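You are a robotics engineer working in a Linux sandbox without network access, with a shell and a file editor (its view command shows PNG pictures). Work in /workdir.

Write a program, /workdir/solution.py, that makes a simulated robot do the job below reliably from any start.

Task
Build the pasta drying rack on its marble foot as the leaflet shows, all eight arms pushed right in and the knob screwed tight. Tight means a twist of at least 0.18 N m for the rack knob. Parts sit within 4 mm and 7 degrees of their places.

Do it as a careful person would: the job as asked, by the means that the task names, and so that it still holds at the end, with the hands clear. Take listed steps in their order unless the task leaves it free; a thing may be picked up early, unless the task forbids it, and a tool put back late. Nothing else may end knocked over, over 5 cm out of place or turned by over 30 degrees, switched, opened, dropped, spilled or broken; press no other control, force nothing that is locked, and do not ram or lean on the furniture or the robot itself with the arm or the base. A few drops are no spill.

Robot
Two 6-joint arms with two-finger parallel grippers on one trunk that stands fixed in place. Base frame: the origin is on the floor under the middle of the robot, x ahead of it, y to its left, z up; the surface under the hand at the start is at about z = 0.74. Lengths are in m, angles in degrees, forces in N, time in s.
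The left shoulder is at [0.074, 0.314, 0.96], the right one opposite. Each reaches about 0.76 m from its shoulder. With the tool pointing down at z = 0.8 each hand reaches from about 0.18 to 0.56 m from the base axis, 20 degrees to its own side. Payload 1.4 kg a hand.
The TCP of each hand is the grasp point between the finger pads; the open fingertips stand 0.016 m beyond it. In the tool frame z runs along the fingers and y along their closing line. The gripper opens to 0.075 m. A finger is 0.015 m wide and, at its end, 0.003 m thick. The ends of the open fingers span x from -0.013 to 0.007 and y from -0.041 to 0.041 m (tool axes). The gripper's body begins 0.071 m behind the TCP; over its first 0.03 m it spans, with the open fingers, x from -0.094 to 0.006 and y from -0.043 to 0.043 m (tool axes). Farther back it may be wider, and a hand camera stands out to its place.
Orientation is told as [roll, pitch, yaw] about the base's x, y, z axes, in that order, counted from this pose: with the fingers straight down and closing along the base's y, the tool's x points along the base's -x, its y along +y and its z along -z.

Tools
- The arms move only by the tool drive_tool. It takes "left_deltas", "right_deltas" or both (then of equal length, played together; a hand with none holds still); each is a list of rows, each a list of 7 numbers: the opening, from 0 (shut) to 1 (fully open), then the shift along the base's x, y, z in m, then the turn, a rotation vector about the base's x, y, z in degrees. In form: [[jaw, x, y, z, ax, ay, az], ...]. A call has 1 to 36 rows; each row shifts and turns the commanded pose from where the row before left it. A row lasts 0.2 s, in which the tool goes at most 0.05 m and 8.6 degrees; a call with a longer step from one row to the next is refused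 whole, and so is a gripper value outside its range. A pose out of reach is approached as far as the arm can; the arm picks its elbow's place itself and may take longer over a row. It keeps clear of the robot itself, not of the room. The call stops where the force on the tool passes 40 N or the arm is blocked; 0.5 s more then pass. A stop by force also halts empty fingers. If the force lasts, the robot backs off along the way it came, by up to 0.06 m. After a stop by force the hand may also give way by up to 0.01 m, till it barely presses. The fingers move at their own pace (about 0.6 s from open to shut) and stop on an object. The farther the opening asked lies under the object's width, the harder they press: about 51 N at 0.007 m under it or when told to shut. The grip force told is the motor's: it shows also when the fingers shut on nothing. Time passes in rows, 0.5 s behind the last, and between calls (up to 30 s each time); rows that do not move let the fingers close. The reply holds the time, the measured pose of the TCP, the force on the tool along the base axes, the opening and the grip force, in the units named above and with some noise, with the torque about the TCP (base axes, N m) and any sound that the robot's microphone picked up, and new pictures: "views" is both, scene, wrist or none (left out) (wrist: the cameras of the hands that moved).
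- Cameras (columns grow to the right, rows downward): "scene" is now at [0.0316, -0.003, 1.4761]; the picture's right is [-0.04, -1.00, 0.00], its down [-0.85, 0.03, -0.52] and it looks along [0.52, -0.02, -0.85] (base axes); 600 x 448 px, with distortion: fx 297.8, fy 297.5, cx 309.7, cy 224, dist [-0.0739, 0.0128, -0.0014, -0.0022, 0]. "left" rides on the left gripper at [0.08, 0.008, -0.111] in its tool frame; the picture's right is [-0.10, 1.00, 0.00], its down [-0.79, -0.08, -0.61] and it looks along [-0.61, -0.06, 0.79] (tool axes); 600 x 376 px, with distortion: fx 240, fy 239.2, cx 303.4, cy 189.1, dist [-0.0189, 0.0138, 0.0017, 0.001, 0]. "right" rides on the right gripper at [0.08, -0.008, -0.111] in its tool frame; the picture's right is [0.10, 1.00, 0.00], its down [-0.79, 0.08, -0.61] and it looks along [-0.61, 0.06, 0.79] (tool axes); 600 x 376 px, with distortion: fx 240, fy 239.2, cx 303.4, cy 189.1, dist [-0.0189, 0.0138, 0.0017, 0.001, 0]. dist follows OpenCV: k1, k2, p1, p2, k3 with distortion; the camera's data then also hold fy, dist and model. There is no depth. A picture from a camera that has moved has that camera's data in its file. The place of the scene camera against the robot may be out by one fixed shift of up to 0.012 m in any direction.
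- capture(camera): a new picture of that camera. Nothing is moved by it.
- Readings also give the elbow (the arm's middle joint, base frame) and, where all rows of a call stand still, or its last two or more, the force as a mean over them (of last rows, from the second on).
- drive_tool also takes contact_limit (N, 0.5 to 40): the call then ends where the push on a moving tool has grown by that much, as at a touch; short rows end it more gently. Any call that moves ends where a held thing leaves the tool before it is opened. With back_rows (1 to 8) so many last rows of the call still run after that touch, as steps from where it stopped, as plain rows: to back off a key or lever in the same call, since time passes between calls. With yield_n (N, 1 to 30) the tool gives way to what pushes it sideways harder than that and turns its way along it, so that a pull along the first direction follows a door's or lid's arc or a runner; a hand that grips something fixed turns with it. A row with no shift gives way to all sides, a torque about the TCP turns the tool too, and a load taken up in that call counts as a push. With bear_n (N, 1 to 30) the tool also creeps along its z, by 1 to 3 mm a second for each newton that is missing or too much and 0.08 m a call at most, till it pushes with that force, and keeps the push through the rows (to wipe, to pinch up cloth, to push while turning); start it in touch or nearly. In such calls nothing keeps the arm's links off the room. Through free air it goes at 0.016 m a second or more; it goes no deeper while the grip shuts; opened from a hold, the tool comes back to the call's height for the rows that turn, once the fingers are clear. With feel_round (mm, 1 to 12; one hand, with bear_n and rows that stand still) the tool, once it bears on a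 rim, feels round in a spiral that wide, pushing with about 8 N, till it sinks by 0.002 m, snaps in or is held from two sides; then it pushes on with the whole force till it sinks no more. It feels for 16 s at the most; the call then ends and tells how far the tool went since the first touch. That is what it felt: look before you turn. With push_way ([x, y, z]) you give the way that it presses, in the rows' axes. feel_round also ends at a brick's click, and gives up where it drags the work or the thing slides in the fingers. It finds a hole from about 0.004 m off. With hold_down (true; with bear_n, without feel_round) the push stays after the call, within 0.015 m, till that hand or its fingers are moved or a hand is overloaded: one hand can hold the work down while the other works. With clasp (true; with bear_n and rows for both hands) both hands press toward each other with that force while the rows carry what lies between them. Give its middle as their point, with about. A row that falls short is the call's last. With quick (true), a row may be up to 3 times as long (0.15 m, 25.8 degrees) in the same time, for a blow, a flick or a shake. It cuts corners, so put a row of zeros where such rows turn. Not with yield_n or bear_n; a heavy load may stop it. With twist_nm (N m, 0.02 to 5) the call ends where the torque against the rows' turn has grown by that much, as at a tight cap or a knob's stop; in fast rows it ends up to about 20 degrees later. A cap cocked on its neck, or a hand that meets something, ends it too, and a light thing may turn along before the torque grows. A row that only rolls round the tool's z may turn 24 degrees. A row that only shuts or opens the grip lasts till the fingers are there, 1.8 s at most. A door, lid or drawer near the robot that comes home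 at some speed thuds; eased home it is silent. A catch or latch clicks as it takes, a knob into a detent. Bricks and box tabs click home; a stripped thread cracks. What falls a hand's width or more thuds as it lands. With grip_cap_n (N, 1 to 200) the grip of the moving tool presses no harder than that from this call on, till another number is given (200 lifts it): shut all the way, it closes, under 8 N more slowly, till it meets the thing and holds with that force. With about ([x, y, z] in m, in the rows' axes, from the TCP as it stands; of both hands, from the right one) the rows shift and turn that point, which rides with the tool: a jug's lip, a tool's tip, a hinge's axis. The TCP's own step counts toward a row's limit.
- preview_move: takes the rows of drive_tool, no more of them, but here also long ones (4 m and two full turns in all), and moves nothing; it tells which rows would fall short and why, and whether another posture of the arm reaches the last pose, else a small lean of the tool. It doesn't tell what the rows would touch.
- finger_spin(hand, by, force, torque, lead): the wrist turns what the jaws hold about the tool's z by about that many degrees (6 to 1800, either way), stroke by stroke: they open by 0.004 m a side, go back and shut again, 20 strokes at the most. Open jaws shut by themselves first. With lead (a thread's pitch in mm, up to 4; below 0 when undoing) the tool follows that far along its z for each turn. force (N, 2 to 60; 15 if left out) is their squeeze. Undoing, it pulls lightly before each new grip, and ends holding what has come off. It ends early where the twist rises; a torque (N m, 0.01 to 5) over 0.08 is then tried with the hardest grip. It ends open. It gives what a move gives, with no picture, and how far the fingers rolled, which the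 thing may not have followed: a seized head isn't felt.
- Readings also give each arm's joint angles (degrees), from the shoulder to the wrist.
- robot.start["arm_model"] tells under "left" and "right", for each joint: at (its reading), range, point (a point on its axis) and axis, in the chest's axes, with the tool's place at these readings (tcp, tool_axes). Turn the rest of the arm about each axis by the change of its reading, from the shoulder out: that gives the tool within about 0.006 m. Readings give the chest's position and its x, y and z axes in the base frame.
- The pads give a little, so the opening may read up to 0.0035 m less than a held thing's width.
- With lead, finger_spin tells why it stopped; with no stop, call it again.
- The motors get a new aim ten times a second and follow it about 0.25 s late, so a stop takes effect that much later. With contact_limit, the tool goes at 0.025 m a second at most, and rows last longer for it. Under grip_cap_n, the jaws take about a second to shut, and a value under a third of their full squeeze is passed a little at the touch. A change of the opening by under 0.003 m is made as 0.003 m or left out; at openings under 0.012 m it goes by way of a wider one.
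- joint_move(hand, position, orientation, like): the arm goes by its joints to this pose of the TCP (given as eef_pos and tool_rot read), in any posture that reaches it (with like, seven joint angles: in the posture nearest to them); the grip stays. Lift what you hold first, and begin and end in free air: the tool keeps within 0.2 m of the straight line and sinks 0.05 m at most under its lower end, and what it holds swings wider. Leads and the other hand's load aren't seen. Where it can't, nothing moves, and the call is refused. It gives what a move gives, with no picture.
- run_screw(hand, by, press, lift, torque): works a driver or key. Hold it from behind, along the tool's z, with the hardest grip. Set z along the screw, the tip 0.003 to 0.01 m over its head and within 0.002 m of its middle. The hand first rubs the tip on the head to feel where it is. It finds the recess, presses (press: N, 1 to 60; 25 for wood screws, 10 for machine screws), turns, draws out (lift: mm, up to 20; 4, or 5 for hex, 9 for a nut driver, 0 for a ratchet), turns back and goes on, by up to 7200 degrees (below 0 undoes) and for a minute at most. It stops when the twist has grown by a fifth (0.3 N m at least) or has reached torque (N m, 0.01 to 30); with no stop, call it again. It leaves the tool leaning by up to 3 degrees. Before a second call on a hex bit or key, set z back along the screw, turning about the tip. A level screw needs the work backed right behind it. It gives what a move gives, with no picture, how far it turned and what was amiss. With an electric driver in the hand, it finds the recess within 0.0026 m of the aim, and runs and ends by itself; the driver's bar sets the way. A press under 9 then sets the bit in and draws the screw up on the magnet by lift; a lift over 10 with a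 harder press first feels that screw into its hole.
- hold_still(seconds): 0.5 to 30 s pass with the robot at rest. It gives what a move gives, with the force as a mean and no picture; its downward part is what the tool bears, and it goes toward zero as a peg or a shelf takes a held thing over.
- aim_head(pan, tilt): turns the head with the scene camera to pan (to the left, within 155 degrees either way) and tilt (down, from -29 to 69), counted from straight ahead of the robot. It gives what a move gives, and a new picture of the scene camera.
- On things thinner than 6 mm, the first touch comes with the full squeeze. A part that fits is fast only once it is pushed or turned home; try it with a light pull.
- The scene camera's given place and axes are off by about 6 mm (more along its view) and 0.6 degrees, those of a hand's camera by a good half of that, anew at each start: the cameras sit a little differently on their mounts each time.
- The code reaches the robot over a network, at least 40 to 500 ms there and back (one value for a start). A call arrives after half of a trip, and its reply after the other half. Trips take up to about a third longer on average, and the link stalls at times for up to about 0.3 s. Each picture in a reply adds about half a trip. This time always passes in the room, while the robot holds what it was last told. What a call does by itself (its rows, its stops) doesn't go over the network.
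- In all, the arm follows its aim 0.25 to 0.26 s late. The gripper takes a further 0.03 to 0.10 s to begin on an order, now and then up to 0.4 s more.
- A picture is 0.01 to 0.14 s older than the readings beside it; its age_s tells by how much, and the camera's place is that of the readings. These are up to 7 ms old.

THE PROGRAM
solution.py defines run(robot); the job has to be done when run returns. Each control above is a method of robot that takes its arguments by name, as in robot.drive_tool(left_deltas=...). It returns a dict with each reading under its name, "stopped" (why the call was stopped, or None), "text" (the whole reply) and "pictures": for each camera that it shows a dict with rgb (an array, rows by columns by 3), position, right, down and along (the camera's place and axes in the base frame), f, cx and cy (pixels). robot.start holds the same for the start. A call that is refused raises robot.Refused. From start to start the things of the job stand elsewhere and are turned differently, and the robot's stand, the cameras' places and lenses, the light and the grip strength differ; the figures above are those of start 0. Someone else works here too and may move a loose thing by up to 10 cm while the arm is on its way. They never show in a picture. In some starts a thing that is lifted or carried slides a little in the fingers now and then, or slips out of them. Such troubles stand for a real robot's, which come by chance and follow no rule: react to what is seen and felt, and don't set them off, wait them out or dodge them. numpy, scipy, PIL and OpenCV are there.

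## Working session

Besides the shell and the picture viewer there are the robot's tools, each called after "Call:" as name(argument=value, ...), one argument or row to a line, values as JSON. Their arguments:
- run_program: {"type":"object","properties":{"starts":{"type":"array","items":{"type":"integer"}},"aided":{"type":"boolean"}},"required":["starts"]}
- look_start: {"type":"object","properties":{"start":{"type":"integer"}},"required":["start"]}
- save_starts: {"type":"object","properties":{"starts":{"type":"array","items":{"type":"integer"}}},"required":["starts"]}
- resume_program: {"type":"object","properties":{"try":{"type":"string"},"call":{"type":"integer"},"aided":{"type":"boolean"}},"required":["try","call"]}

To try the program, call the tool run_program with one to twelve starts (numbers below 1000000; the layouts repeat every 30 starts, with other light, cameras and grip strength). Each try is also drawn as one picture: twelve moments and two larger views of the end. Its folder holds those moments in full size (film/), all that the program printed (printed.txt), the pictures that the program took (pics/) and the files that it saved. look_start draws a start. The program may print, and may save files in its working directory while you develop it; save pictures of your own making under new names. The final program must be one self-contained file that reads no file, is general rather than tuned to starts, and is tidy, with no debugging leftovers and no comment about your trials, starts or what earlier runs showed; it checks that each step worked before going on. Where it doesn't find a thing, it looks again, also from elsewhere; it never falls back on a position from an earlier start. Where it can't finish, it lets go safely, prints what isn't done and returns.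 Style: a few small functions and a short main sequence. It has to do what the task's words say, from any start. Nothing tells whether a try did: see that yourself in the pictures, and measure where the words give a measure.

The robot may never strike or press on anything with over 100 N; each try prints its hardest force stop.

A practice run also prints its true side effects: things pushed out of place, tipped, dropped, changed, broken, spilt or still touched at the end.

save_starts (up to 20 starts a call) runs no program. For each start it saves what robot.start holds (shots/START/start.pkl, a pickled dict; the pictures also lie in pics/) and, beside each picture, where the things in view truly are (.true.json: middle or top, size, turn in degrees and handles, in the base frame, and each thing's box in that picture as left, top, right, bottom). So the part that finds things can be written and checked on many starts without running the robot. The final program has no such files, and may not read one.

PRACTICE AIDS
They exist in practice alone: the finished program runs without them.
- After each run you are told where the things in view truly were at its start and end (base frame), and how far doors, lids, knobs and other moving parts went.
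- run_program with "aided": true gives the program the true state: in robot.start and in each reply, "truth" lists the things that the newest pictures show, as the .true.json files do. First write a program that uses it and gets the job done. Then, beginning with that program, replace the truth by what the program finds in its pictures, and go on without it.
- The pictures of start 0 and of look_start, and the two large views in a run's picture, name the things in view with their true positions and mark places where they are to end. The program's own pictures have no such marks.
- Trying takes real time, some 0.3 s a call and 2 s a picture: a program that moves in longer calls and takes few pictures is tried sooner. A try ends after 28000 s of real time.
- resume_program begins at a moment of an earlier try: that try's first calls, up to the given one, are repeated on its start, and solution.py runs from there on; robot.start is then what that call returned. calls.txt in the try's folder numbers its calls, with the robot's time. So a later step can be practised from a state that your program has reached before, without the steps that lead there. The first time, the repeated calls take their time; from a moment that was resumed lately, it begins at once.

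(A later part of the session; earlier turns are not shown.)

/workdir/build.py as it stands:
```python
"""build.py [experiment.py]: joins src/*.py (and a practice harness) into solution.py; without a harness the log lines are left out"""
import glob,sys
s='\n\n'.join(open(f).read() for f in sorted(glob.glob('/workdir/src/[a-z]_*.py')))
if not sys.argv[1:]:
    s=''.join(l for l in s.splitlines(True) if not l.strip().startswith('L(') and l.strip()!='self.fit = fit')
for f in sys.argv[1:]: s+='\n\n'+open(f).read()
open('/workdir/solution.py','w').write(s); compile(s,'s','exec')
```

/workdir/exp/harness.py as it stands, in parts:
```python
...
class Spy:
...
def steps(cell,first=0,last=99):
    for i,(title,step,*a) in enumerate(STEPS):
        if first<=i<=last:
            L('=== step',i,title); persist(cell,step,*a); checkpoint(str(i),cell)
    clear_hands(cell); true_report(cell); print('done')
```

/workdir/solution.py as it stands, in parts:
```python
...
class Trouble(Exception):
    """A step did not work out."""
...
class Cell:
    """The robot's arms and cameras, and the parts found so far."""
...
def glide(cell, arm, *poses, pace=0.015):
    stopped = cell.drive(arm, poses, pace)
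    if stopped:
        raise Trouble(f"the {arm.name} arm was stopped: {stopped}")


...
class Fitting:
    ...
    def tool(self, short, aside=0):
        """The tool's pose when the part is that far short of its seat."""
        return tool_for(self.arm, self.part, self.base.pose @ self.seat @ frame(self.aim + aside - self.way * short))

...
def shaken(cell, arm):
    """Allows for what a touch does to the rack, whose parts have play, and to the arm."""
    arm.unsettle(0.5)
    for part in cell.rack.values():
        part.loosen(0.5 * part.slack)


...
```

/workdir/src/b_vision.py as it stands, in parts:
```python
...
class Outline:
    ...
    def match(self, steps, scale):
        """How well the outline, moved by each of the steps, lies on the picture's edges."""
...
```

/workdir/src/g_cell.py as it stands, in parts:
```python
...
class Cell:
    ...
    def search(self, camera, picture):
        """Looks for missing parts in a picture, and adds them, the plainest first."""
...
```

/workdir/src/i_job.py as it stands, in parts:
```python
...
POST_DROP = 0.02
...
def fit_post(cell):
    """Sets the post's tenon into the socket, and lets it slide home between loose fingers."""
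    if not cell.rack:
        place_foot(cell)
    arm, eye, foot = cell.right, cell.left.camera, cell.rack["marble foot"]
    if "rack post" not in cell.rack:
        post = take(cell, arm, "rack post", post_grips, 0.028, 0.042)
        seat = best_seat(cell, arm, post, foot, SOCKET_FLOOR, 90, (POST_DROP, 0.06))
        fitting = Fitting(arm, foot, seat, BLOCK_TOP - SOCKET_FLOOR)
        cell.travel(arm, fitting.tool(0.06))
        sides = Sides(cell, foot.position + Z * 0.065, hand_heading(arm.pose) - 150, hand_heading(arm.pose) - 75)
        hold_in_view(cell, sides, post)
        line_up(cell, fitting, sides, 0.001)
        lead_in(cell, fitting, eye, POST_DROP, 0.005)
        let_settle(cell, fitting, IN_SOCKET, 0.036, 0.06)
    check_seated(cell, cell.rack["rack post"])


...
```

```bash
cd /workdir && for p in 301:366 306:371 319:351 305:12; do s=${p%:*}; echo "## $s"; grep -B7 -A1 "^\[${p#*:} .*TROUBLE" runs/036_start$s/log.txt | cut -c1-190; grep -A30 "^\[${p#*:} .*TROUBLE" runs/036_start$s/log.txt | grep found | cut -c1-150; done
```

```text
## 301
[363 702s] #510 right sees rack arm: None q0.00 n0 |x|0.0 step (0.0 0.0 0.0 | 0.0 0.0 0.0) est-true (-3.9 14.8 -1.1) yaw -100.0 tilt 11
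[363 702s] #511 right sees rack arm: None q0.00 n0 |x|0.0 step (0.0 0.0 0.0 | 0.0 0.0 0.0) est-true (-4.7 14.7 -0.3) yaw -100.0 tilt 11
[363 702s] found dark hub 1.42 est-true (4.8 6.2 1.5) yaw -84.0 tilt 0
[363 702s] #512 right sees dark hub: True q0.79 n214 |x|0.5 step (-2.2 0.9 2.3 | 0.4 0.6 0.8) est-true (2.7 7.0 3.6) yaw -84.0 tilt 0
[364 708s]     R 20r (4.6 -66.5 -56.6 | 21.3 -21.3 75.1) -> (448.6 -561.8 822.2) F[-4.38, 5.64, 0.43] T[-0.04, -0.03, 0.04] gap 0.0748    
[365 708s] #513 right sees dark hub: False q0.13 n205 |x|0.7 step (0.9 -0.7 0.8 | 0.1 -0.2 -0.1) est-true (-58.3 -6.0 3.6) yaw -83.0 tilt 0
[366 708s] #514 right sees dark hub: False q0.21 n194 |x|2.3 step (2.0 1.2 11.9 | 1.2 0.2 0.4) est-true (-58.3 -6.0 3.6) yaw -83.0 tilt 0
[366 708s] TROUBLE Lost('the dark hub is not where it was') ['slip_on', 'bring_over_post', 'take', 'close_in', 'confirm']
[367 714s]     R 20r (-5.6 70.0 59.5 | -21.0 20.5 -75.3) -> (442.8 -490.9 881.1) F[5.44, -2.59, -0.25] T[0.0, -0.08, 0.04] gap 0.0748    
[368 714s] found dark hub 1.31 est-true (14.6 4.6 -5.0) yaw -83.0 tilt 0
## 306
[365 693s] #497 right sees rack arm: False q0.58 n34 |x|0.1 step (-0.2 0.1 0.1 | 0.0 0.0 0.0) est-true (-0.1 10.6 -0.8) yaw -103.0 tilt 11
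[366 702s]     R 33r (50.2 49.1 -28.3 | 18.0 -23.1 -83.2) -> (270.5 -306.3 853.6) F[-0.99, -2.18, 0.55] T[0.02, 0.04, -0.02] gap 0.0522    
[367 702s] #498 right sees wooden spacer: False q0.40 n143 |x|2.0 step (3.3 -1.3 2.7 | -0.6 -0.7 0.1) est-true (-3.7 3.4 -1.0) yaw -135.0 tilt 20
[368 702s] #499 right sees wooden spacer: True q0.43 n140 |x|1.2 step (3.6 -1.8 2.5 | -1.0 -2.7 -0.2) est-true (-2.1 2.6 0.1) yaw -135.0 tilt 20
[369 705s]     R 5r (1.7 -11.7 -37.3 | -1.0 -3.3 -1.0) -> (271.4 -317.4 817.2) F[-0.36, -0.1, 1.72] T[-0.01, 0.04, -0.04] gap 0.0522    
[370 705s] #500 right sees wooden spacer: False q0.36 n137 |x|0.5 step (0.5 -0.4 -0.0 | 0.3 -0.0 -0.4) est-true (-2.1 2.6 0.1) yaw -135.0 tilt 20
[371 705s] #501 right sees wooden spacer: False q0.32 n142 |x|0.9 step (1.7 -0.9 0.1 | 0.3 -2.2 0.1) est-true (-2.1 2.6 0.1) yaw -135.0 tilt 20
[371 705s] TROUBLE Lost('the wooden spacer is not where it was') ['slip_on', 'bring_over_post', 'take', 'close_in', 'confirm']
[372 708s]     R 7r (0.2 -0.3 50.0 | 0.0 -0.0 -0.0) -> (269.9 -319.3 865.4) F[0.46, 0.22, -1.26] T[0.08, 0.01, -0.01] gap 0.0522    
## 319
[345 712s]     R 5r (26.9 27.0 -11.7 | -1.4 1.3 0.5) -> (566.7 -166.1 813.9) F[-5.03, -0.48, 1.18] T[0.01, 0.02, 0.05] gap 0.0519    
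[346 712s] #433 right sees wooden spacer: False q0.41 n128 |x|1.3 step (0.9 -0.3 1.2 | -0.1 0.0 -0.6) est-true (-32.0 -37.1 4.6) yaw 148.0 tilt 0
[347 712s] #434 right sees wooden spacer: True q0.43 n119 |x|2.3 step (4.6 5.1 8.5 | -1.3 1.3 -0.6) est-true (-29.1 -34.0 9.0) yaw 148.0 tilt 0
[348 716s]     R 5r (17.5 29.7 -17.9 | -1.4 1.8 -1.0) -> (583.8 -135.8 794.7) F[-5.06, -0.94, 1.08] T[0.0, -0.02, 0.01] gap 0.0519    
[349 717s]     R 3r (0.8 0.9 -2.2 | -0.0 -0.1 -0.0) -> (585.4 -135.1 792.8) F[-5.56, -1.62, 0.9] T[0.0, -0.05, 0.03] gap 0.0519    
[350 718s]     R 1r (0.0 0.0 0.0 | 0.0 0.0 0.0) -> (585.1 -135.2 790.1) F[0.55, 0.22, -0.39] T[-0.02, 0.01, 0.03] gap 0.0    
[351 720s]     R 1r (0.0 0.0 0.0 | 0.0 0.0 0.0) -> (585.2 -135.3 790.3) F[0.48, 0.0, -1.36] T[-0.02, -0.02, 0.0] gap 0.049    
[351 720s] TROUBLE Lost('the wooden spacer is not where it was') ['slip_on', 'bring_over_post', 'take', 'shut_on']
[352 722s]     R 7r (-0.4 -0.1 49.7 | -0.0 0.0 0.0) -> (584.7 -134.6 841.3) F[0.47, 0.02, -2.72] T[0.03, -0.03, 0.05] gap 0.049    
[354 726s] found wooden spacer 1.80 est-true (6.0 4.4 -1.7) yaw 148.0 tilt 0
## 305
[7 32s] #29 left sees rack arm: None q0.00 n0 |x|0.0 step (0.0 0.0 0.0 | 0.0 0.0 0.0) est-true (9.7 -2.4 -5.1) yaw -79.0 tilt 11
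[7 32s] #30 left sees light hub: True q0.87 n72 |x|0.6 step (-0.4 0.5 1.5 | -0.2 -0.0 -0.5) est-true (10.2 -9.9 0.3) yaw 100.0 tilt 9
[8 39s]     L 25r (-25.8 14.8 -45.9 | -16.0 -14.1 1.8) -> (405.2 -38.1 918.0) F[3.65, -2.66, 0.2] T[0.04, 0.0, -0.01] gap 0.075    
[9 39s] #31 left sees marble foot: True q0.72 n347 |x|1.8 step (-0.2 -4.1 4.7 | -0.6 -0.3 0.0) est-true (5.6 -6.4 -0.0) yaw -88.0 tilt 0
[10 43s]     L 15r (-34.2 -80.0 -47.2 | 15.3 -22.3 20.9) -> (369.9 -118.3 872.7) F[-0.84, 2.51, 0.53] T[0.06, 0.01, 0.03] gap 0.075    
[11 43s] #32 left sees marble foot: False q0.39 n323 |x|3.0 step (3.5 -0.7 9.3 | -0.2 -0.9 -0.1) est-true (-64.4 1.6 -0.0) yaw -89.0 tilt 0
[12 43s] #33 left sees marble foot: False q0.30 n295 |x|2.8 step (10.4 -0.3 12.1 | -0.2 -1.1 0.4) est-true (-64.4 1.6 -0.0) yaw -89.0 tilt 0
[12 43s] TROUBLE Lost('the marble foot is not where it was') ['learn_arms', 'confirm']
[13 52s]     L 36r (-4.3 624.9 89.8 | -11.5 29.1 60.2) -> (366.6 505.4 962.7) F[6.6, 1.8, 0.6] T[0.01, 0.0, 0.05] gap 0.075    
[18 67s] found marble foot 1.81 est-true (6.7 -6.5 0.0) yaw -89.0 tilt 0
```

```bash
cd /workdir && sed -n '/^\[75 /,/^\[82 /p' runs/036_start308/log.txt | cut -c1-210; grep checkpoint runs/036_start308/log.txt | head -3; cat exp/slide.py
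```

```text
[75 200s] #116 left sees marble foot: True q0.85 n270 |x|0.3 step (-0.1 0.1 -0.1 | 0.1 0.1 0.0) est-true (0.5 -7.1 -0.2) yaw -144.0 tilt 0
[75 200s] #117 left sees rack post: True q0.90 n137 |x|0.3 step (0.2 0.1 -0.1 | -0.1 0.2 0.0) est-true (0.2 -7.5 0.2) yaw -53.0 tilt 0
[76 207s]     L 28r (67.4 -47.8 13.2 | 11.4 18.2 -89.5) -> (475.7 49.1 915.6) F[-6.42, 1.4, -1.27] T[0.02, 0.01, 0.02] gap 0.075    
[76 207s] side -114 -102
[77 207s] #118 left sees marble foot: True q0.76 n312 |x|0.6 step (0.8 0.2 -1.0 | 0.1 -0.1 -0.0) est-true (0.5 -7.1 -0.2) yaw -144.0 tilt 0
[77 207s] #119 left sees rack post: True q0.91 n143 |x|1.2 step (-0.8 0.3 0.1 | -0.0 -0.1 0.0) est-true (-0.4 -7.3 0.2) yaw -53.0 tilt 0
[77 207s] line up (29.8 0.6) (0.1 0.1 0.1 | 0.2 -0.2 0.1)
[78 209s]     R 4r (0.1 0.1 -4.8 | 0.2 -0.2 0.1) -> (452.6 -31.4 918.4) F[-3.05, -1.22, 1.83] T[-0.02, 0.03, -0.02] gap 0.0274    
[79 210s]     R 4r (-0.4 0.8 -5.2 | -0.4 0.0 -0.2) -> (452.7 -29.6 917.6) F[-5.38, -3.65, 4.82] T[-0.23, 0.28, -0.05] gap 0.0274    
[80 210s] #120 left sees marble foot: True q0.77 n286 |x|0.3 step (0.1 -0.4 -0.1 | 0.0 -0.0 -0.1) est-true (0.6 -7.4 -0.2) yaw -144.0 tilt 0
[80 210s] #121 left sees rack post: True q0.82 n128 |x|0.7 step (-0.5 -0.9 1.1 | -0.5 0.7 0.0) est-true (0.2 -6.1 0.8) yaw -53.0 tilt 1
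[80 210s] to go 0.02 (25.5 1.9)
[81 213s]     R 5r (-1.3 -1.9 21.4 | -0.1 -0.4 -0.4) -> (449.6 -30.7 934.3) F[1.32, 0.19, -5.04] T[0.01, -0.01, 0.04] gap 0.0274    
[81 213s] TROUBLE Trouble('the rack post caught on the way in') ['fit_post', 'lead_in']
[82 215s]     R 7r (-39.1 -29.4 10.0 | -0.1 0.0 -0.0) -> (411.4 -60.3 944.4) F[2.8, 2.57, -2.72] T[0.01, 0.04, -0.02] gap 0.0274    
[32 104s] === checkpoint 0 call 32
[47 133s] === checkpoint 1 call 47
[170 410s] === checkpoint 2 call 170
LIMIT=1500
def main(robot):
    cell,_=restore('/workdir/runs/033_start137/cp_7.pkl',robot)
    d=Cell.drive
    def drive(self,arm,*a,**k):
        r=d(self,arm,*a,**k)
        if arm is self.right: q=G.reply; self.robot.capture(camera='scene'); G.reply=q
        return r
    Cell.drive=drive
    steps(cell,8,10)
```

```bash
cd /workdir && python3 - <<'EOF'
import re
p='src/i_job.py'; s=open(p).read()
s=s.replace("lead_in(cell, fitting, eye, POST_DROP, 0.005)","lead_in(cell, fitting, eye, POST_DROP, 0.0035, sway=0.003)")
open(p,'w').write(s)
EOF
cat > exp/post3.py <<'EOF'
LIMIT=1500
_lead=lead_in; G.leads=0
def lead_in(cell,fitting,*a,**k):
    G.leads+=1
    _lead(cell,fitting,*a,**k)
    if G.leads<3:
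        glide(cell, fitting.arm, fitting.tool(fitting.mouth + 0.02), pace=0.008); shaken(cell,fitting.arm)
        raise Trouble('again')
def main(robot): steps(Cell(Spy(robot)),0,2)
EOF
python3 build.py exp/harness.py exp/post3.py && grep -n "sway=0.003" solution.py
```

```text
1395:        lead_in(cell, fitting, eye, POST_DROP, 0.0035, sway=0.003)
```

Call:
run_program(
  starts=[308,305,313,314,315,316,320,321,322,323,324,325],
  aided=true,
)

```text
start 308: the program ran to its end; ended at 500 s after 189 calls; force stops 0; side effects: none; picture: runs/037_start308/film.png
truly, at the start (base frame, m): marble foot middle [0.552, -0.047, 0.766], turned -106.0 degrees; rack post middle [0.454, -0.28, 0.772], turned -93.0 degrees; light hub middle [0.578, -0.416, 0.763], turned -35.0 degrees; rack arm middle [0.319, 0.265, 0.764], turned -77.0 degrees; rack arm middle [0.354, 0.273, 0.764], turned -77.0 degrees; rack arm middle [0.393, 0.282, 0.764], turned -77.0 degrees; rack arm middle [0.43, 0.29, 0.764], turned -77.0 degrees; dark hub middle [0.325, -0.424, 0.763], turned -128.0 degrees; rack arm middle [0.467, 0.299, 0.764], turned -77.0 degrees; rack arm middle [0.504, 0.308, 0.764], turned -77.0 degrees; rack arm middle [0.542, 0.316, 0.764], turned -77.0 degrees; rack arm middle [0.579, 0.325, 0.764], turned -77.0 degrees; wooden spacer middle [0.458, -0.2, 0.76], turned -160.0 degrees; wooden washer middle [0.407, -0.413, 0.76], turned 87.0 degrees; rack knob middle [0.302, -0.326, 0.763], turned -21.0 degrees; hub board middle [0.45, -0.355, 0.753], turned -93.0 degrees
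truly, at the end (base frame, m): marble foot middle [0.46, -0.032, 0.766], turned -143.0 degrees; rack post middle [0.46, -0.032, 0.906], turned -53.0 degrees; light hub middle [0.578, -0.416, 0.763], turned -35.0 degrees; rack arm middle [0.319, 0.265, 0.764], turned -77.0 degrees; rack arm middle [0.354, 0.273, 0.764], turned -77.0 degrees; rack arm middle [0.393, 0.282, 0.764], turned -77.0 degrees; rack arm middle [0.43, 0.29, 0.764], turned -77.0 degrees; dark hub middle [0.325, -0.424, 0.763], turned -128.0 degrees; rack arm middle [0.467, 0.299, 0.764], turned -77.0 degrees; rack arm middle [0.504, 0.308, 0.764], turned -77.0 degrees; rack arm middle [0.542, 0.316, 0.764], turned -77.0 degrees; rack arm middle [0.579, 0.325, 0.764], turned -77.0 degrees; wooden spacer middle [0.458, -0.2, 0.76], turned -160.0 degrees; wooden washer middle [0.407, -0.413, 0.76], turned 87.0 degrees; rack knob middle [0.302, -0.326, 0.763], turned -21.0 degrees; hub board middle [0.45, -0.355, 0.753], turned -93.0 degrees
done

start 305: the program ran to its end; ended at 359 s after 137 calls; force stops 0; side effects: none; picture: runs/037_start305/film.png
truly, at the start (base frame, m): marble foot middle [0.49, -0.111, 0.766], turned -88.0 degrees; rack post middle [0.423, -0.319, 0.772], turned -91.0 degrees; light hub middle [0.602, -0.453, 0.76], turned 100.0 degrees; rack arm middle [0.273, 0.167, 0.764], turned -79.0 degrees; rack arm middle [0.308, 0.174, 0.764], turned -79.0 degrees; rack arm middle [0.347, 0.182, 0.764], turned -79.0 degrees; rack arm middle [0.385, 0.189, 0.764], turned -79.0 degrees; dark hub middle [0.457, -0.464, 0.763], turned -91.0 degrees; rack arm middle [0.422, 0.197, 0.764], turned -79.0 degrees; rack arm middle [0.459, 0.204, 0.764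], turned -79.0 degrees; rack arm middle [0.496, 0.212, 0.764], turned -79.0 degrees; rack arm middle [0.534, 0.219, 0.764], turned -79.0 degrees; wooden spacer middle [0.248, -0.441, 0.764], turned 39.0 degrees; wooden washer middle [0.382, -0.453, 0.76], turned 89.0 degrees; rack knob middle [0.308, -0.378, 0.763], turned 15.0 degrees; arm board middle [0.402, 0.193, 0.751], turned -79.0 degrees
truly, at the end (base frame, m): marble foot middle [0.448, -0.086, 0.766], turned -65.0 degrees; rack post middle [0.448, -0.086, 0.906], turned -65.0 degrees; light hub middle [0.602, -0.453, 0.76], turned 100.0 degrees; rack arm middle [0.273, 0.167, 0.764], turned -79.0 degrees; rack arm middle [0.308, 0.174, 0.764], turned -79.0 degrees; rack arm middle [0.347, 0.182, 0.764], turned -79.0 degrees; rack arm middle [0.385, 0.189, 0.764], turned -79.0 degrees; dark hub middle [0.457, -0.464, 0.763], turned -91.0 degrees; rack arm middle [0.422, 0.197, 0.764], turned -79.0 degrees; rack arm middle [0.459, 0.204, 0.764], turned -79.0 degrees; rack arm middle [0.496, 0.212, 0.764], turned -79.0 degrees; rack arm middle [0.534, 0.219, 0.764], turned -79.0 degrees; wooden spacer middle [0.248, -0.441, 0.764], turned 39.0 degrees; wooden washer middle [0.382, -0.453, 0.76], turned 89.0 degrees; rack knob middle [0.308, -0.378, 0.763], turned 15.0 degrees; hub board middle [0.423, -0.394, 0.753], turned -91.0 degrees
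done

start 313: the program ran to its end; ended at 357 s after 135 calls; force stops 0; side effects: none; picture: runs/037_start313/film.png
truly, at the start (base frame, m): marble foot middle [0.552, -0.186, 0.766], turned -93.0 degrees; rack post middle [0.457, -0.346, 0.772], turned -90.0 degrees; light hub middle [0.597, -0.477, 0.763], turned 45.0 degrees; rack arm middle [0.323, 0.178, 0.764], turned -94.0 degrees; rack arm middle [0.358, 0.176, 0.764], turned -94.0 degrees; rack arm middle [0.398, 0.173, 0.764], turned -94.0 degrees; rack arm middle [0.436, 0.171, 0.764], turned -94.0 degrees; dark hub middle [0.463, -0.407, 0.763], turned 98.0 degrees; rack arm middle [0.474, 0.168, 0.764], turned -94.0 degrees; rack arm middle [0.512, 0.165, 0.764], turned -94.0 degrees; rack arm middle [0.55, 0.163, 0.764], turned -94.0 degrees; rack arm middle [0.588, 0.16, 0.764], turned -94.0 degrees; wooden spacer middle [0.334, -0.495, 0.768], turned 126.0 degrees; wooden washer middle [0.418, -0.481, 0.76], turned 90.0 degrees; rack knob middle [0.28, -0.441, 0.759], turned 37.0 degrees; arm board middle [0.454, 0.169, 0.751], turned -94.0 degrees
truly, at the end (base frame, m): marble foot middle [0.455, -0.117, 0.766], turned -67.0 degrees; rack post middle [0.455, -0.117, 0.906], turned -67.0 degrees; light hub middle [0.597, -0.477, 0.763], turned 45.0 degrees; rack arm middle [0.323, 0.178, 0.764], turned -94.0 degrees; rack arm middle [0.358, 0.176, 0.764], turned -94.0 degrees; rack arm middle [0.398, 0.173, 0.764], turned -94.0 degrees; rack arm middle [0.436, 0.171, 0.764], turned -94.0 degrees; dark hub middle [0.463, -0.407, 0.763], turned 98.0 degrees; rack arm middle [0.474, 0.168, 0.764], turned -94.0 degrees; rack arm middle [0.512, 0.165, 0.764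], turned -94.0 degrees; rack arm middle [0.55, 0.163, 0.764], turned -94.0 degrees; rack arm middle [0.588, 0.16, 0.764], turned -94.0 degrees; wooden spacer middle [0.334, -0.495, 0.768], turned 126.0 degrees; wooden washer middle [0.418, -0.481, 0.76], turned 90.0 degrees; rack knob middle [0.28, -0.441, 0.759], turned 37.0 degrees; hub board middle [0.458, -0.421, 0.753], turned -90.0 degrees
done

start 314: the program ran to its end; ended at 369 s after 141 calls; force stops 0; side effects: none; picture: runs/037_start314/film.png
truly, at the start (base frame, m): marble foot middle [0.549, -0.127, 0.766], turned -73.0 degrees; rack post middle [0.44, -0.289, 0.772], turned -94.0 degrees; light hub middle [0.619, -0.476, 0.759], turned 4.0 degrees; rack arm middle [0.309, 0.231, 0.764], turned -82.0 degrees; rack arm middle [0.345, 0.236, 0.764], turned -82.0 degrees; rack arm middle [0.385, 0.241, 0.764], turned -82.0 degrees; rack arm middle [0.422, 0.246, 0.764], turned -82.0 degrees; dark hub middle [0.32, -0.347, 0.763], turned -27.0 degrees; rack arm middle [0.46, 0.252, 0.764], turned -82.0 degrees; rack arm middle [0.497, 0.257, 0.764], turned -82.0 degrees; rack arm middle [0.535, 0.262, 0.764], turned -82.0 degrees; rack arm middle [0.573, 0.267, 0.764], turned -82.0 degrees; wooden spacer middle [0.488, -0.365, 0.768], turned 157.0 degrees; wooden washer middle [0.392, -0.421, 0.76], turned 86.0 degrees; rack knob middle [0.292, -0.439, 0.763], turned -109.0 degrees; hub board middle [0.436, -0.364, 0.753], turned -94.0 degrees
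truly, at the end (base frame, m): marble foot middle [0.472, -0.036, 0.766], turned -58.0 degrees; rack post middle [0.472, -0.036, 0.906], turned -59.0 degrees; light hub middle [0.619, -0.476, 0.759], turned 4.0 degrees; rack arm middle [0.309, 0.231, 0.764], turned -82.0 degrees; rack arm middle [0.345, 0.236, 0.764], turned -82.0 degrees; rack arm middle [0.385, 0.241, 0.764], turned -82.0 degrees; rack arm middle [0.422, 0.246, 0.764], turned -82.0 degrees; dark hub middle [0.32, -0.347, 0.763], turned -27.0 degrees; rack arm middle [0.46, 0.252, 0.764], turned -82.0 degrees; rack arm middle [0.497, 0.257, 0.764], turned -82.0 degrees; rack arm middle [0.535, 0.262, 0.764], turned -82.0 degrees; rack arm middle [0.573, 0.267, 0.764], turned -82.0 degrees; wooden spacer middle [0.488, -0.365, 0.768], turned 157.0 degrees; wooden washer middle [0.392, -0.421, 0.76], turned 86.0 degrees; rack knob middle [0.292, -0.439, 0.763], turned -109.0 degrees; hub board middle [0.436, -0.364, 0.753], turned -94.0 degrees
done

start 315: the program ran to its end; ended at 356 s after 147 calls; force stops 0; side effects: none; picture: runs/037_start315/film.png
truly, at the start (base frame, m): marble foot middle [0.516, -0.114, 0.766], turned -74.0 degrees; rack post middle [0.48, -0.36, 0.772], turned -86.0 degrees; light hub middle [0.62, -0.51, 0.763], turned 25.0 degrees; rack arm middle [0.362, 0.249, 0.764], turned -95.0 degrees; rack arm middle [0.398, 0.246, 0.764], turned -95.0 degrees; rack arm middle [0.438, 0.242, 0.764], turned -95.0 degrees; rack arm middle [0.476, 0.239, 0.764], turned -95.0 degrees; dark hub middle [0.528, -0.513, 0.763], turned 105.0 degrees; rack arm middle [0.513, 0.236, 0.764], turned -95.0 degrees; rack arm middle [0.551, 0.233, 0.764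], turned -95.0 degrees; rack arm middle [0.589, 0.23, 0.764], turned -95.0 degrees; rack arm middle [0.627, 0.226, 0.764], turned -95.0 degrees; wooden spacer middle [0.448, -0.415, 0.768], turned 94.0 degrees; wooden washer middle [0.45, -0.498, 0.76], turned 94.0 degrees; rack knob middle [0.353, -0.454, 0.763], turned -174.0 degrees; hub board middle [0.486, -0.435, 0.753], turned -86.0 degrees
truly, at the end (base frame, m): marble foot middle [0.448, -0.086, 0.766], turned -63.0 degrees; rack post middle [0.448, -0.086, 0.906], turned -63.0 degrees; light hub middle [0.62, -0.51, 0.763], turned 25.0 degrees; rack arm middle [0.362, 0.249, 0.764], turned -95.0 degrees; rack arm middle [0.398, 0.246, 0.764], turned -95.0 degrees; rack arm middle [0.438, 0.242, 0.764], turned -95.0 degrees; rack arm middle [0.476, 0.239, 0.764], turned -95.0 degrees; dark hub middle [0.528, -0.513, 0.763], turned 105.0 degrees; rack arm middle [0.513, 0.236, 0.764], turned -95.0 degrees; rack arm middle [0.551, 0.233, 0.764], turned -95.0 degrees; rack arm middle [0.589, 0.23, 0.764], turned -95.0 degrees; rack arm middle [0.627, 0.226, 0.764], turned -95.0 degrees; wooden spacer middle [0.448, -0.415, 0.768], turned 94.0 degrees; wooden washer middle [0.45, -0.498, 0.76], turned 94.0 degrees; rack knob middle [0.353, -0.454, 0.763], turned -174.0 degrees; hub board middle [0.486, -0.435, 0.753], turned -86.0 degrees
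done

start 316: the program ran to its end; ended at 386 s after 162 calls; force stops 0; side effects: none; picture: runs/037_start316/film.png
truly, at the start (base frame, m): marble foot middle [0.503, -0.002, 0.766], turned 104.0 degrees; rack post middle [0.508, -0.325, 0.772], turned -89.0 degrees; light hub middle [0.608, -0.221, 0.755], turned 52.0 degrees; rack arm middle [0.36, 0.231, 0.764], turned -91.0 degrees; rack arm middle [0.396, 0.23, 0.764], turned -91.0 degrees; rack arm middle [0.436, 0.229, 0.764], turned -91.0 degrees; rack arm middle [0.474, 0.228, 0.764], turned -91.0 degrees; dark hub middle [0.546, -0.469, 0.763], turned -89.0 degrees; rack arm middle [0.512, 0.227, 0.764], turned -91.0 degrees; rack arm middle [0.55, 0.226, 0.764], turned -91.0 degrees; rack arm middle [0.588, 0.225, 0.764], turned -91.0 degrees; rack arm middle [0.626, 0.225, 0.764], turned -91.0 degrees; wooden spacer middle [0.471, -0.399, 0.768], turned 105.0 degrees; wooden washer middle [0.471, -0.461, 0.76], turned 91.0 degrees; rack knob middle [0.389, -0.391, 0.763], turned 96.0 degrees; hub board middle [0.51, -0.4, 0.753], turned -89.0 degrees
truly, at the end (base frame, m): marble foot middle [0.449, -0.073, 0.766], turned 121.0 degrees; rack post middle [0.449, -0.072, 0.906], turned -59.0 degrees; light hub middle [0.608, -0.221, 0.755], turned 52.0 degrees; rack arm middle [0.36, 0.231, 0.764], turned -91.0 degrees; rack arm middle [0.396, 0.23, 0.764], turned -91.0 degrees; rack arm middle [0.436, 0.229, 0.764], turned -91.0 degrees; rack arm middle [0.474, 0.228, 0.764], turned -91.0 degrees; dark hub middle [0.546, -0.469, 0.763], turned -89.0 degrees; rack arm middle [0.512, 0.227, 0.764], turned -91.0 degrees; rack arm middle [0.55, 0.226, 0.764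], turned -91.0 degrees; rack arm middle [0.588, 0.225, 0.764], turned -91.0 degrees; rack arm middle [0.626, 0.225, 0.764], turned -91.0 degrees; wooden spacer middle [0.471, -0.399, 0.768], turned 105.0 degrees; wooden washer middle [0.471, -0.461, 0.76], turned 91.0 degrees; rack knob middle [0.389, -0.391, 0.763], turned 97.0 degrees; hub board middle [0.51, -0.4, 0.753], turned -89.0 degrees
done

start 320: the program ran to its end; ended at 368 s after 138 calls; force stops 0; side effects: none; picture: runs/037_start320/film.png
truly, at the start (base frame, m): marble foot middle [0.511, 0.016, 0.766], turned -92.0 degrees; rack post middle [0.443, -0.335, 0.772], turned -81.0 degrees; light hub middle [0.676, -0.349, 0.755], turned -175.0 degrees; rack arm middle [0.339, 0.283, 0.764], turned -94.0 degrees; rack arm middle [0.374, 0.28, 0.764], turned -94.0 degrees; rack arm middle [0.414, 0.277, 0.764], turned -94.0 degrees; rack arm middle [0.452, 0.274, 0.764], turned -94.0 degrees; dark hub middle [0.485, -0.391, 0.763], turned 105.0 degrees; rack arm middle [0.49, 0.272, 0.764], turned -94.0 degrees; rack arm middle [0.528, 0.269, 0.764], turned -94.0 degrees; rack arm middle [0.566, 0.266, 0.764], turned -94.0 degrees; rack arm middle [0.604, 0.263, 0.764], turned -94.0 degrees; wooden spacer middle [0.368, -0.237, 0.76], turned 151.0 degrees; wooden washer middle [0.426, -0.474, 0.76], turned 99.0 degrees; rack knob middle [0.32, -0.455, 0.763], turned 13.0 degrees; arm board middle [0.47, 0.273, 0.751], turned -94.0 degrees
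truly, at the end (base frame, m): marble foot middle [0.452, -0.062, 0.766], turned -60.0 degrees; rack post middle [0.452, -0.062, 0.906], turned -60.0 degrees; light hub middle [0.676, -0.349, 0.755], turned -175.0 degrees; rack arm middle [0.339, 0.283, 0.764], turned -94.0 degrees; rack arm middle [0.374, 0.28, 0.764], turned -94.0 degrees; rack arm middle [0.414, 0.277, 0.764], turned -94.0 degrees; rack arm middle [0.452, 0.274, 0.764], turned -94.0 degrees; dark hub middle [0.485, -0.391, 0.763], turned 105.0 degrees; rack arm middle [0.49, 0.272, 0.764], turned -94.0 degrees; rack arm middle [0.528, 0.269, 0.764], turned -94.0 degrees; rack arm middle [0.566, 0.266, 0.764], turned -94.0 degrees; rack arm middle [0.604, 0.263, 0.764], turned -94.0 degrees; wooden spacer middle [0.368, -0.237, 0.76], turned 151.0 degrees; wooden washer middle [0.426, -0.474, 0.76], turned 99.0 degrees; rack knob middle [0.32, -0.455, 0.763], turned 13.0 degrees; hub board middle [0.456, -0.409, 0.753], turned -81.0 degrees
done

start 321: the program ran to its end; ended at 395 s after 163 calls; force stops 0; side effects: none; picture: runs/037_start321/film.png
truly, at the start (base frame, m): marble foot middle [0.609, 0.037, 0.766], turned -72.0 degrees; rack post middle [0.531, -0.201, 0.772], turned -89.0 degrees; light hub middle [0.681, -0.302, 0.763], turned -45.0 degrees; rack arm middle [0.418, 0.345, 0.764], turned -102.0 degrees; rack arm middle [0.453, 0.338, 0.764], turned -102.0 degrees; rack arm middle [0.492, 0.33, 0.764], turned -102.0 degrees; rack arm middle [0.529, 0.322, 0.764], turned -102.0 degrees; dark hub middle [0.569, -0.346, 0.763], turned -89.0 degrees; rack arm middle [0.566, 0.314, 0.764], turned -102.0 degrees; rack arm middle [0.603, 0.306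, 0.764], turned -102.0 degrees; rack arm middle [0.641, 0.299, 0.764], turned -102.0 degrees; rack arm middle [0.678, 0.291, 0.764], turned -102.0 degrees; wooden spacer middle [0.533, -0.264, 0.768], turned -149.0 degrees; wooden washer middle [0.494, -0.337, 0.76], turned 91.0 degrees; rack knob middle [0.385, -0.304, 0.763], turned -154.0 degrees; hub board middle [0.533, -0.276, 0.753], turned -89.0 degrees
truly, at the end (base frame, m): marble foot middle [0.456, -0.03, 0.766], turned -57.0 degrees; rack post middle [0.456, -0.03, 0.906], turned -57.0 degrees; light hub middle [0.681, -0.302, 0.763], turned -45.0 degrees; rack arm middle [0.418, 0.345, 0.764], turned -102.0 degrees; rack arm middle [0.453, 0.338, 0.764], turned -102.0 degrees; rack arm middle [0.492, 0.33, 0.764], turned -102.0 degrees; rack arm middle [0.529, 0.322, 0.764], turned -102.0 degrees; dark hub middle [0.569, -0.346, 0.763], turned -89.0 degrees; rack arm middle [0.566, 0.314, 0.764], turned -102.0 degrees; rack arm middle [0.603, 0.306, 0.764], turned -102.0 degrees; rack arm middle [0.641, 0.299, 0.764], turned -102.0 degrees; rack arm middle [0.678, 0.291, 0.764], turned -102.0 degrees; wooden spacer middle [0.533, -0.264, 0.768], turned -149.0 degrees; wooden washer middle [0.494, -0.337, 0.76], turned 91.0 degrees; rack knob middle [0.385, -0.304, 0.763], turned -154.0 degrees
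done

start 322: the program ran to its end; ended at 375 s after 149 calls; force stops 0; side effects: none; picture: runs/037_start322/film.png
truly, at the start (base frame, m): marble foot middle [0.494, -0.05, 0.766], turned 89.0 degrees; rack post middle [0.445, -0.393, 0.772], turned -94.0 degrees; light hub middle [0.634, -0.273, 0.755], turned 21.0 degrees; rack arm middle [0.331, 0.232, 0.764], turned -105.0 degrees; rack arm middle [0.366, 0.223, 0.764], turned -105.0 degrees; rack arm middle [0.405, 0.212, 0.764], turned -105.0 degrees; rack arm middle [0.441, 0.202, 0.764], turned -105.0 degrees; dark hub middle [0.404, -0.456, 0.763], turned 179.0 degrees; rack arm middle [0.478, 0.192, 0.764], turned -105.0 degrees; rack arm middle [0.514, 0.182, 0.764], turned -105.0 degrees; rack arm middle [0.551, 0.172, 0.764], turned -105.0 degrees; rack arm middle [0.588, 0.161, 0.764], turned -105.0 degrees; wooden spacer middle [0.462, -0.305, 0.76], turned 28.0 degrees; wooden washer middle [0.396, -0.524, 0.76], turned 86.0 degrees; rack knob middle [0.329, -0.518, 0.763], turned 86.0 degrees; hub board middle [0.44, -0.468, 0.753], turned -94.0 degrees
truly, at the end (base frame, m): marble foot middle [0.449, -0.108, 0.766], turned 116.0 degrees; rack post middle [0.449, -0.108, 0.906], turned -63.0 degrees; light hub middle [0.634, -0.273, 0.755], turned 21.0 degrees; rack arm middle [0.331, 0.232, 0.764], turned -105.0 degrees; rack arm middle [0.366, 0.223, 0.764], turned -105.0 degrees; rack arm middle [0.405, 0.212, 0.764], turned -105.0 degrees; rack arm middle [0.441, 0.202, 0.764], turned -105.0 degrees; dark hub middle [0.404, -0.456, 0.763], turned 179.0 degrees; rack arm middle [0.478, 0.192, 0.764], turned -105.0 degrees; rack arm middle [0.514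, 0.182, 0.764], turned -105.0 degrees; rack arm middle [0.551, 0.172, 0.764], turned -105.0 degrees; rack arm middle [0.588, 0.161, 0.764], turned -105.0 degrees; wooden spacer middle [0.462, -0.305, 0.76], turned 28.0 degrees; wooden washer middle [0.396, -0.524, 0.76], turned 86.0 degrees; rack knob middle [0.329, -0.518, 0.763], turned 86.0 degrees; hub board middle [0.44, -0.468, 0.753], turned -94.0 degrees
done

start 323: the program ran to its end; ended at 501 s after 223 calls; force stops 0; side effects: none; picture: runs/037_start323/film.png
truly, at the start (base frame, m): marble foot middle [0.52, 0.066, 0.766], turned -92.0 degrees; rack post middle [0.492, -0.262, 0.772], turned -92.0 degrees; light hub middle [0.734, -0.188, 0.755], turned 7.0 degrees; rack arm middle [0.4, 0.397, 0.764], turned -111.0 degrees; rack arm middle [0.434, 0.384, 0.764], turned -111.0 degrees; rack arm middle [0.471, 0.37, 0.764], turned -111.0 degrees; rack arm middle [0.507, 0.356, 0.764], turned -111.0 degrees; dark hub middle [0.523, -0.408, 0.763], turned -92.0 degrees; rack arm middle [0.542, 0.343, 0.764], turned -111.0 degrees; rack arm middle [0.578, 0.33, 0.764], turned -111.0 degrees; rack arm middle [0.613, 0.316, 0.764], turned -111.0 degrees; rack arm middle [0.649, 0.303, 0.764], turned -111.0 degrees; wooden spacer middle [0.498, -0.188, 0.76], turned 44.0 degrees; wooden washer middle [0.448, -0.396, 0.76], turned 88.0 degrees; rack knob middle [0.367, -0.417, 0.763], turned 159.0 degrees; hub board middle [0.49, -0.337, 0.753], turned -92.0 degrees
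truly, at the end (base frame, m): marble foot middle [0.461, -0.01, 0.766], turned -54.0 degrees; rack post middle [0.461, -0.01, 0.906], turned -55.0 degrees; light hub middle [0.734, -0.188, 0.755], turned 7.0 degrees; rack arm middle [0.4, 0.397, 0.764], turned -111.0 degrees; rack arm middle [0.434, 0.384, 0.764], turned -111.0 degrees; rack arm middle [0.471, 0.37, 0.764], turned -111.0 degrees; rack arm middle [0.507, 0.356, 0.764], turned -111.0 degrees; dark hub middle [0.523, -0.407, 0.763], turned -92.0 degrees; rack arm middle [0.542, 0.343, 0.764], turned -111.0 degrees; rack arm middle [0.578, 0.33, 0.764], turned -111.0 degrees; rack arm middle [0.613, 0.316, 0.764], turned -111.0 degrees; rack arm middle [0.649, 0.303, 0.764], turned -111.0 degrees; wooden spacer middle [0.498, -0.188, 0.76], turned 44.0 degrees; wooden washer middle [0.448, -0.395, 0.76], turned 88.0 degrees; rack knob middle [0.367, -0.417, 0.763], turned 159.0 degrees; hub board middle [0.49, -0.336, 0.753], turned -92.0 degrees
done

start 324: the program ran to its end; ended at 391 s after 161 calls; force stops 0; side effects: none; picture: runs/037_start324/film.png
truly, at the start (base frame, m): marble foot middle [0.545, -0.059, 0.766], turned -51.0 degrees; rack post middle [0.515, -0.375, 0.772], turned -95.0 degrees; light hub middle [0.65, -0.521, 0.763], turned 151.0 degrees; rack arm middle [0.383, 0.22, 0.764], turned -93.0 degrees; rack arm middle [0.418, 0.218, 0.764], turned -93.0 degrees; rack arm middle [0.458, 0.216, 0.764], turned -93.0 degrees; rack arm middle [0.496, 0.213, 0.764], turned -93.0 degrees; dark hub middle [0.539, -0.523, 0.763], turned -95.0 degrees; rack arm middle [0.534, 0.211, 0.764], turned -93.0 degrees; rack arm middle [0.572, 0.209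, 0.764], turned -93.0 degrees; rack arm middle [0.61, 0.207, 0.764], turned -93.0 degrees; rack arm middle [0.648, 0.205, 0.764], turned -93.0 degrees; wooden spacer middle [0.562, -0.288, 0.76], turned -143.0 degrees; wooden washer middle [0.465, -0.507, 0.76], turned 85.0 degrees; rack knob middle [0.37, -0.493, 0.763], turned -17.0 degrees; hub board middle [0.509, -0.45, 0.753], turned -95.0 degrees
truly, at the end (base frame, m): marble foot middle [0.441, -0.105, 0.766], turned -64.0 degrees; rack post middle [0.441, -0.105, 0.906], turned -63.0 degrees; light hub middle [0.65, -0.521, 0.763], turned 151.0 degrees; rack arm middle [0.383, 0.22, 0.764], turned -93.0 degrees; rack arm middle [0.418, 0.218, 0.764], turned -93.0 degrees; rack arm middle [0.458, 0.216, 0.764], turned -93.0 degrees; rack arm middle [0.496, 0.213, 0.764], turned -93.0 degrees; dark hub middle [0.539, -0.523, 0.763], turned -95.0 degrees; rack arm middle [0.534, 0.211, 0.764], turned -93.0 degrees; rack arm middle [0.572, 0.209, 0.764], turned -93.0 degrees; rack arm middle [0.61, 0.207, 0.764], turned -93.0 degrees; rack arm middle [0.648, 0.205, 0.764], turned -93.0 degrees; wooden spacer middle [0.562, -0.288, 0.76], turned -143.0 degrees; wooden washer middle [0.465, -0.507, 0.76], turned 85.0 degrees; rack knob middle [0.37, -0.493, 0.763], turned -17.0 degrees; hub board middle [0.509, -0.45, 0.753], turned -95.0 degrees
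done

start 325: the program ran to its end; ended at 365 s after 147 calls; force stops 0; side effects: none; picture: runs/037_start325/film.png
truly, at the start (base frame, m): marble foot middle [0.594, -0.13, 0.766], turned -85.0 degrees; rack post middle [0.487, -0.305, 0.772], turned -91.0 degrees; light hub middle [0.739, -0.361, 0.755], turned 133.0 degrees; rack arm middle [0.369, 0.17, 0.764], turned -92.0 degrees; rack arm middle [0.405, 0.168, 0.764], turned -92.0 degrees; rack arm middle [0.445, 0.167, 0.764], turned -92.0 degrees; rack arm middle [0.483, 0.165, 0.764], turned -92.0 degrees; dark hub middle [0.52, -0.45, 0.763], turned -91.0 degrees; rack arm middle [0.521, 0.163, 0.764], turned -92.0 degrees; rack arm middle [0.559, 0.162, 0.764], turned -92.0 degrees; rack arm middle [0.597, 0.16, 0.764], turned -92.0 degrees; rack arm middle [0.635, 0.158, 0.764], turned -92.0 degrees; wooden spacer middle [0.523, -0.364, 0.768], turned 4.0 degrees; wooden washer middle [0.445, -0.439, 0.76], turned 89.0 degrees; rack knob middle [0.364, -0.469, 0.763], turned -68.0 degrees; hub board middle [0.486, -0.38, 0.753], turned -91.0 degrees
truly, at the end (base frame, m): marble foot middle [0.449, -0.105, 0.766], turned -65.0 degrees; rack post middle [0.449, -0.105, 0.906], turned -66.0 degrees; light hub middle [0.739, -0.361, 0.755], turned 133.0 degrees; rack arm middle [0.369, 0.17, 0.764], turned -92.0 degrees; rack arm middle [0.405, 0.168, 0.764], turned -92.0 degrees; rack arm middle [0.445, 0.167, 0.764], turned -92.0 degrees; rack arm middle [0.483, 0.165, 0.764], turned -92.0 degrees; dark hub middle [0.52, -0.45, 0.763], turned -91.0 degrees; rack arm middle [0.521, 0.163, 0.764], turned -92.0 degrees; rack arm middle [0.559, 0.162, 0.764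], turned -92.0 degrees; rack arm middle [0.597, 0.16, 0.764], turned -92.0 degrees; rack arm middle [0.635, 0.158, 0.764], turned -92.0 degrees; wooden spacer middle [0.523, -0.364, 0.768], turned 4.0 degrees; wooden washer middle [0.445, -0.439, 0.76], turned 89.0 degrees; rack knob middle [0.364, -0.469, 0.763], turned -68.0 degrees; hub board middle [0.486, -0.38, 0.753], turned -91.0 degrees
done
```

```bash
cd /workdir && for d in runs/037_start*; do echo "## $d $(grep -E 'to go|TROUBLE' $d/log.txt | grep -v again | sed -E 's/^\[[0-9]+ [0-9]+s\] //; s/to go 0.02 //; s/TROUBLE //; s/\[.*//' | tr '\n' ' ')"; done
```

```text
## runs/037_start305 (22.4 0.6) (21.2 1.3) (22.8 1.1) 
## runs/037_start308 (19.1 0.4) (21.0 1.2) (18.0 0.9) 
## runs/037_start313 (21.0 0.2) (20.9 0.1) (21.1 0.8) 
## runs/037_start314 (22.3 0.3) (21.4 0.6) (19.7 0.8) 
## runs/037_start315 (20.3 1.1) (20.5 0.3) (20.6 0.7) 
## runs/037_start316 (21.7 0.5) (20.6 0.3) (22.2 0.2) 
## runs/037_start320 (21.7 1.6) (20.8 0.8) (21.8 1.1) 
## runs/037_start321 (20.3 0.3) (21.3 0.9) (19.4 0.7) 
## runs/037_start322 (20.3 0.6) (20.7 0.6) (21.8 0.1) 
## runs/037_start323 Trouble('the rack post could not be lined up')  (20.4 0.6) (21.6 0.8) (20.5 1.4) 
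## runs/037_start324 (19.7 0.3) (20.3 0.7) (20.8 0.3) 
## runs/037_start325 Lost('the marble foot is not where it was')  (20.9 1.0) (21.3 1.0) (20.6 1.5) 
```

```bash
cd /workdir && cat > tmp/slides.py <<'EOF'
import re,glob,sys,numpy as np
for d in sorted(sum((glob.glob(f'runs/{r}_start*') for r in sys.argv[1:]),[])):
    held={}; out=[]
    for l in open(d+'/log.txt'):
        m=re.match(r'\[(\d+) (\d+)s\]\s+([LR]) (\d+)r .* gap ([\d.]+)',l)
        m2=re.match(r'\[(\d+) \d+s\] #\d+ (\w+) sees ([\w ]+): (\w+) q([\d.]+) n(\d+) \|x\|([\d.]+) step \(([^|]+)\|([^)]+)\)',l)
        if m2 and m2[4]=='True':
            s=np.array(m2[8].split(),float); t=np.array(m2[9].split(),float)
            z=re.search(r'tilt (\d+)',l)
            if np.linalg.norm(t)>6 and m2[3]!='marble foot' and int(m2[6])>40 and float(m2[5])>0.6: out.append(f"{m2[1]}:{m2[2][0]}:{m2[3][-6:]}:{np.linalg.norm(s):.0f}mm/{np.linalg.norm(t):.0f}d/t{z and z[1]}")
        if 'leav' in l or 'left the' in l or 'thud' in l: out.append(l[:20]+l[-80:])
    print(d[5:],' '.join(out)[:600])
EOF
python3 tmp/slides.py 033 036 037; ls runs | tr '\n' ' '; grep -l -i -E "slip|slid|left the (tool|fing)" runs/*/log.txt | head
```

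```text
033_start137 
033_start148 488:r:ck arm:10mm/18d/t39
033_start219 
033_start221 3:s:spacer:3mm/11d/t15
033_start229 
033_start238 
036_start300 
036_start301 
036_start302 
036_start303 
036_start304 
036_start305 627:r:ck arm:7mm/13d/t19
036_start306 377:r:spacer:6mm/11d/t20
036_start307 
036_start308 
036_start310 3:s:ht hub:2mm/7d/t10
036_start312 
036_start319 
037_start305 
037_start308 
037_start313 
037_start314 
037_start315 
037_start316 
037_start320 
037_start321 
037_start322 
037_start323 
037_start324 
037_start325 
002_start1 004_start0 005_start0 006_start0 007_start0 008_start3 009_start120 009_start121 009_start122 009_start123 009_start124 009_start125 009_start126 009_start127 009_start128 009_start129 009_start130 009_start131 010_start132 010_start133 010_start134 010_start135 011_start136 011_start137 011_start138 011_start139 012_start140 012_start141 012_start142 012_start143 013_start144 013_start145 014_start146 014_start147 014_start148 014_start149 015_start146 016_start146 017_start146 018_start146 019_start146 020_start146 021_start146 022_start146 023_start146 024_start146 025_start146 026_start146 027_start146 028_start146 029_start137 029_start139 029_start146 029_start148 030_start137 030_start139 030_start146 030_start148 031_start137 031_start148 031_start214 031_start219 031_start221 031_start228 031_start229 031_start238 032_start137 033_start137 033_start148 033_start219 033_start221 033_start229 033_start238 034_start137 035_start137 036_start300 036_start301 036_start302 036_start303 036_start304 036_start305 036_start306 036_start307 036_start308 036_start310 036_start312 036_start319 037_start305 037_start308 037_start313 037_start314 037_start315 037_start316 037_start320 037_start321 037_start322 037_start323 037_start324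 037_start325 runs/014_start147/log.txt
runs/014_start148/log.txt
runs/014_start149/log.txt
runs/021_start146/log.txt
runs/030_start139/log.txt
runs/030_start148/log.txt
runs/031_start221/log.txt
runs/033_start137/log.txt
runs/036_start301/log.txt
runs/036_start306/log.txt
```

```bash
cd /workdir && grep -h -i -o -E ".{0,100}(slip|slid|left the (tool|fing)).{0,60}" runs/*/log.txt | grep -v slip_on | cut -c1-200 | head; echo; grep -B4 -A3 -E '^\[627 .*right sees rack arm' runs/036_start305/log.txt | cut -c1-200; grep -c "sound\|thud" runs/036*/log.txt | tr '\n' ' '
```

```text
[627 1128s] #912 right sees rack post: True q0.68 n31 |x|0.6 step (0.2 -0.0 0.0 | 0.1 0.0 0.1) est-true (5.5 0.6 0.5) yaw 162.0 tilt 0
[627 1128s] #913 right sees light hub: True q0.90 n32 |x|1.2 step (0.1 -1.1 0.2 | 0.2 0.4 -1.7) est-true (5.4 -0.0 0.6) yaw -17.0 tilt 0
[627 1128s] #914 right sees wooden spacer: True q0.80 n28 |x|0.4 step (-0.0 0.1 0.3 | 0.2 -0.3 -0.6) est-true (4.2 -0.6 0.7) yaw 85.0 tilt 0
[627 1128s] #915 right sees dark hub: True q0.83 n193 |x|0.4 step (0.2 0.0 -0.1 | 0.0 0.0 -0.0) est-true (5.4 0.5 0.6) yaw 166.0 tilt 0
[627 1128s] #916 right sees rack arm: True q0.95 n82 |x|4.4 step (-1.5 1.6 -6.2 | 11.2 7.0 -0.3) est-true (3.1 -0.5 1.3) yaw -59.0 tilt 19
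[628 1128s] #917 left sees marble foot: True q0.84 n204 |x|2.0 step (-3.3 -0.6 -0.9 | 0.2 0.2 -4.1) est-true (5.1 -1.7 -0.0) yaw 161.0 tilt 0
[628 1128s] #918 left sees rack post: True q0.90 n85 |x|0.4 step (-0.2 -0.1 0.1 | 0.0 -0.1 0.0) est-true (5.1 -0.8 0.5) yaw 162.0 tilt 0
[628 1128s] #919 left sees light hub: True q0.92 n107 |x|1.1 step (-0.1 0.1 1.0 | -0.0 -0.2 -0.6) est-true (5.2 -0.8 1.1) yaw -17.0 tilt 0
runs/036_start300/log.txt:0 runs/036_start301/log.txt:0 runs/036_start302/log.txt:0 runs/036_start303/log.txt:0 runs/036_start304/log.txt:0 runs/036_start305/log.txt:0 runs/036_start306/log.txt:0 runs/036_start307/log.txt:0 runs/036_start308/log.txt:0 runs/036_start310/log.txt:0 runs/036_start312/log.txt:0 runs/036_start319/log.txt:0 
```

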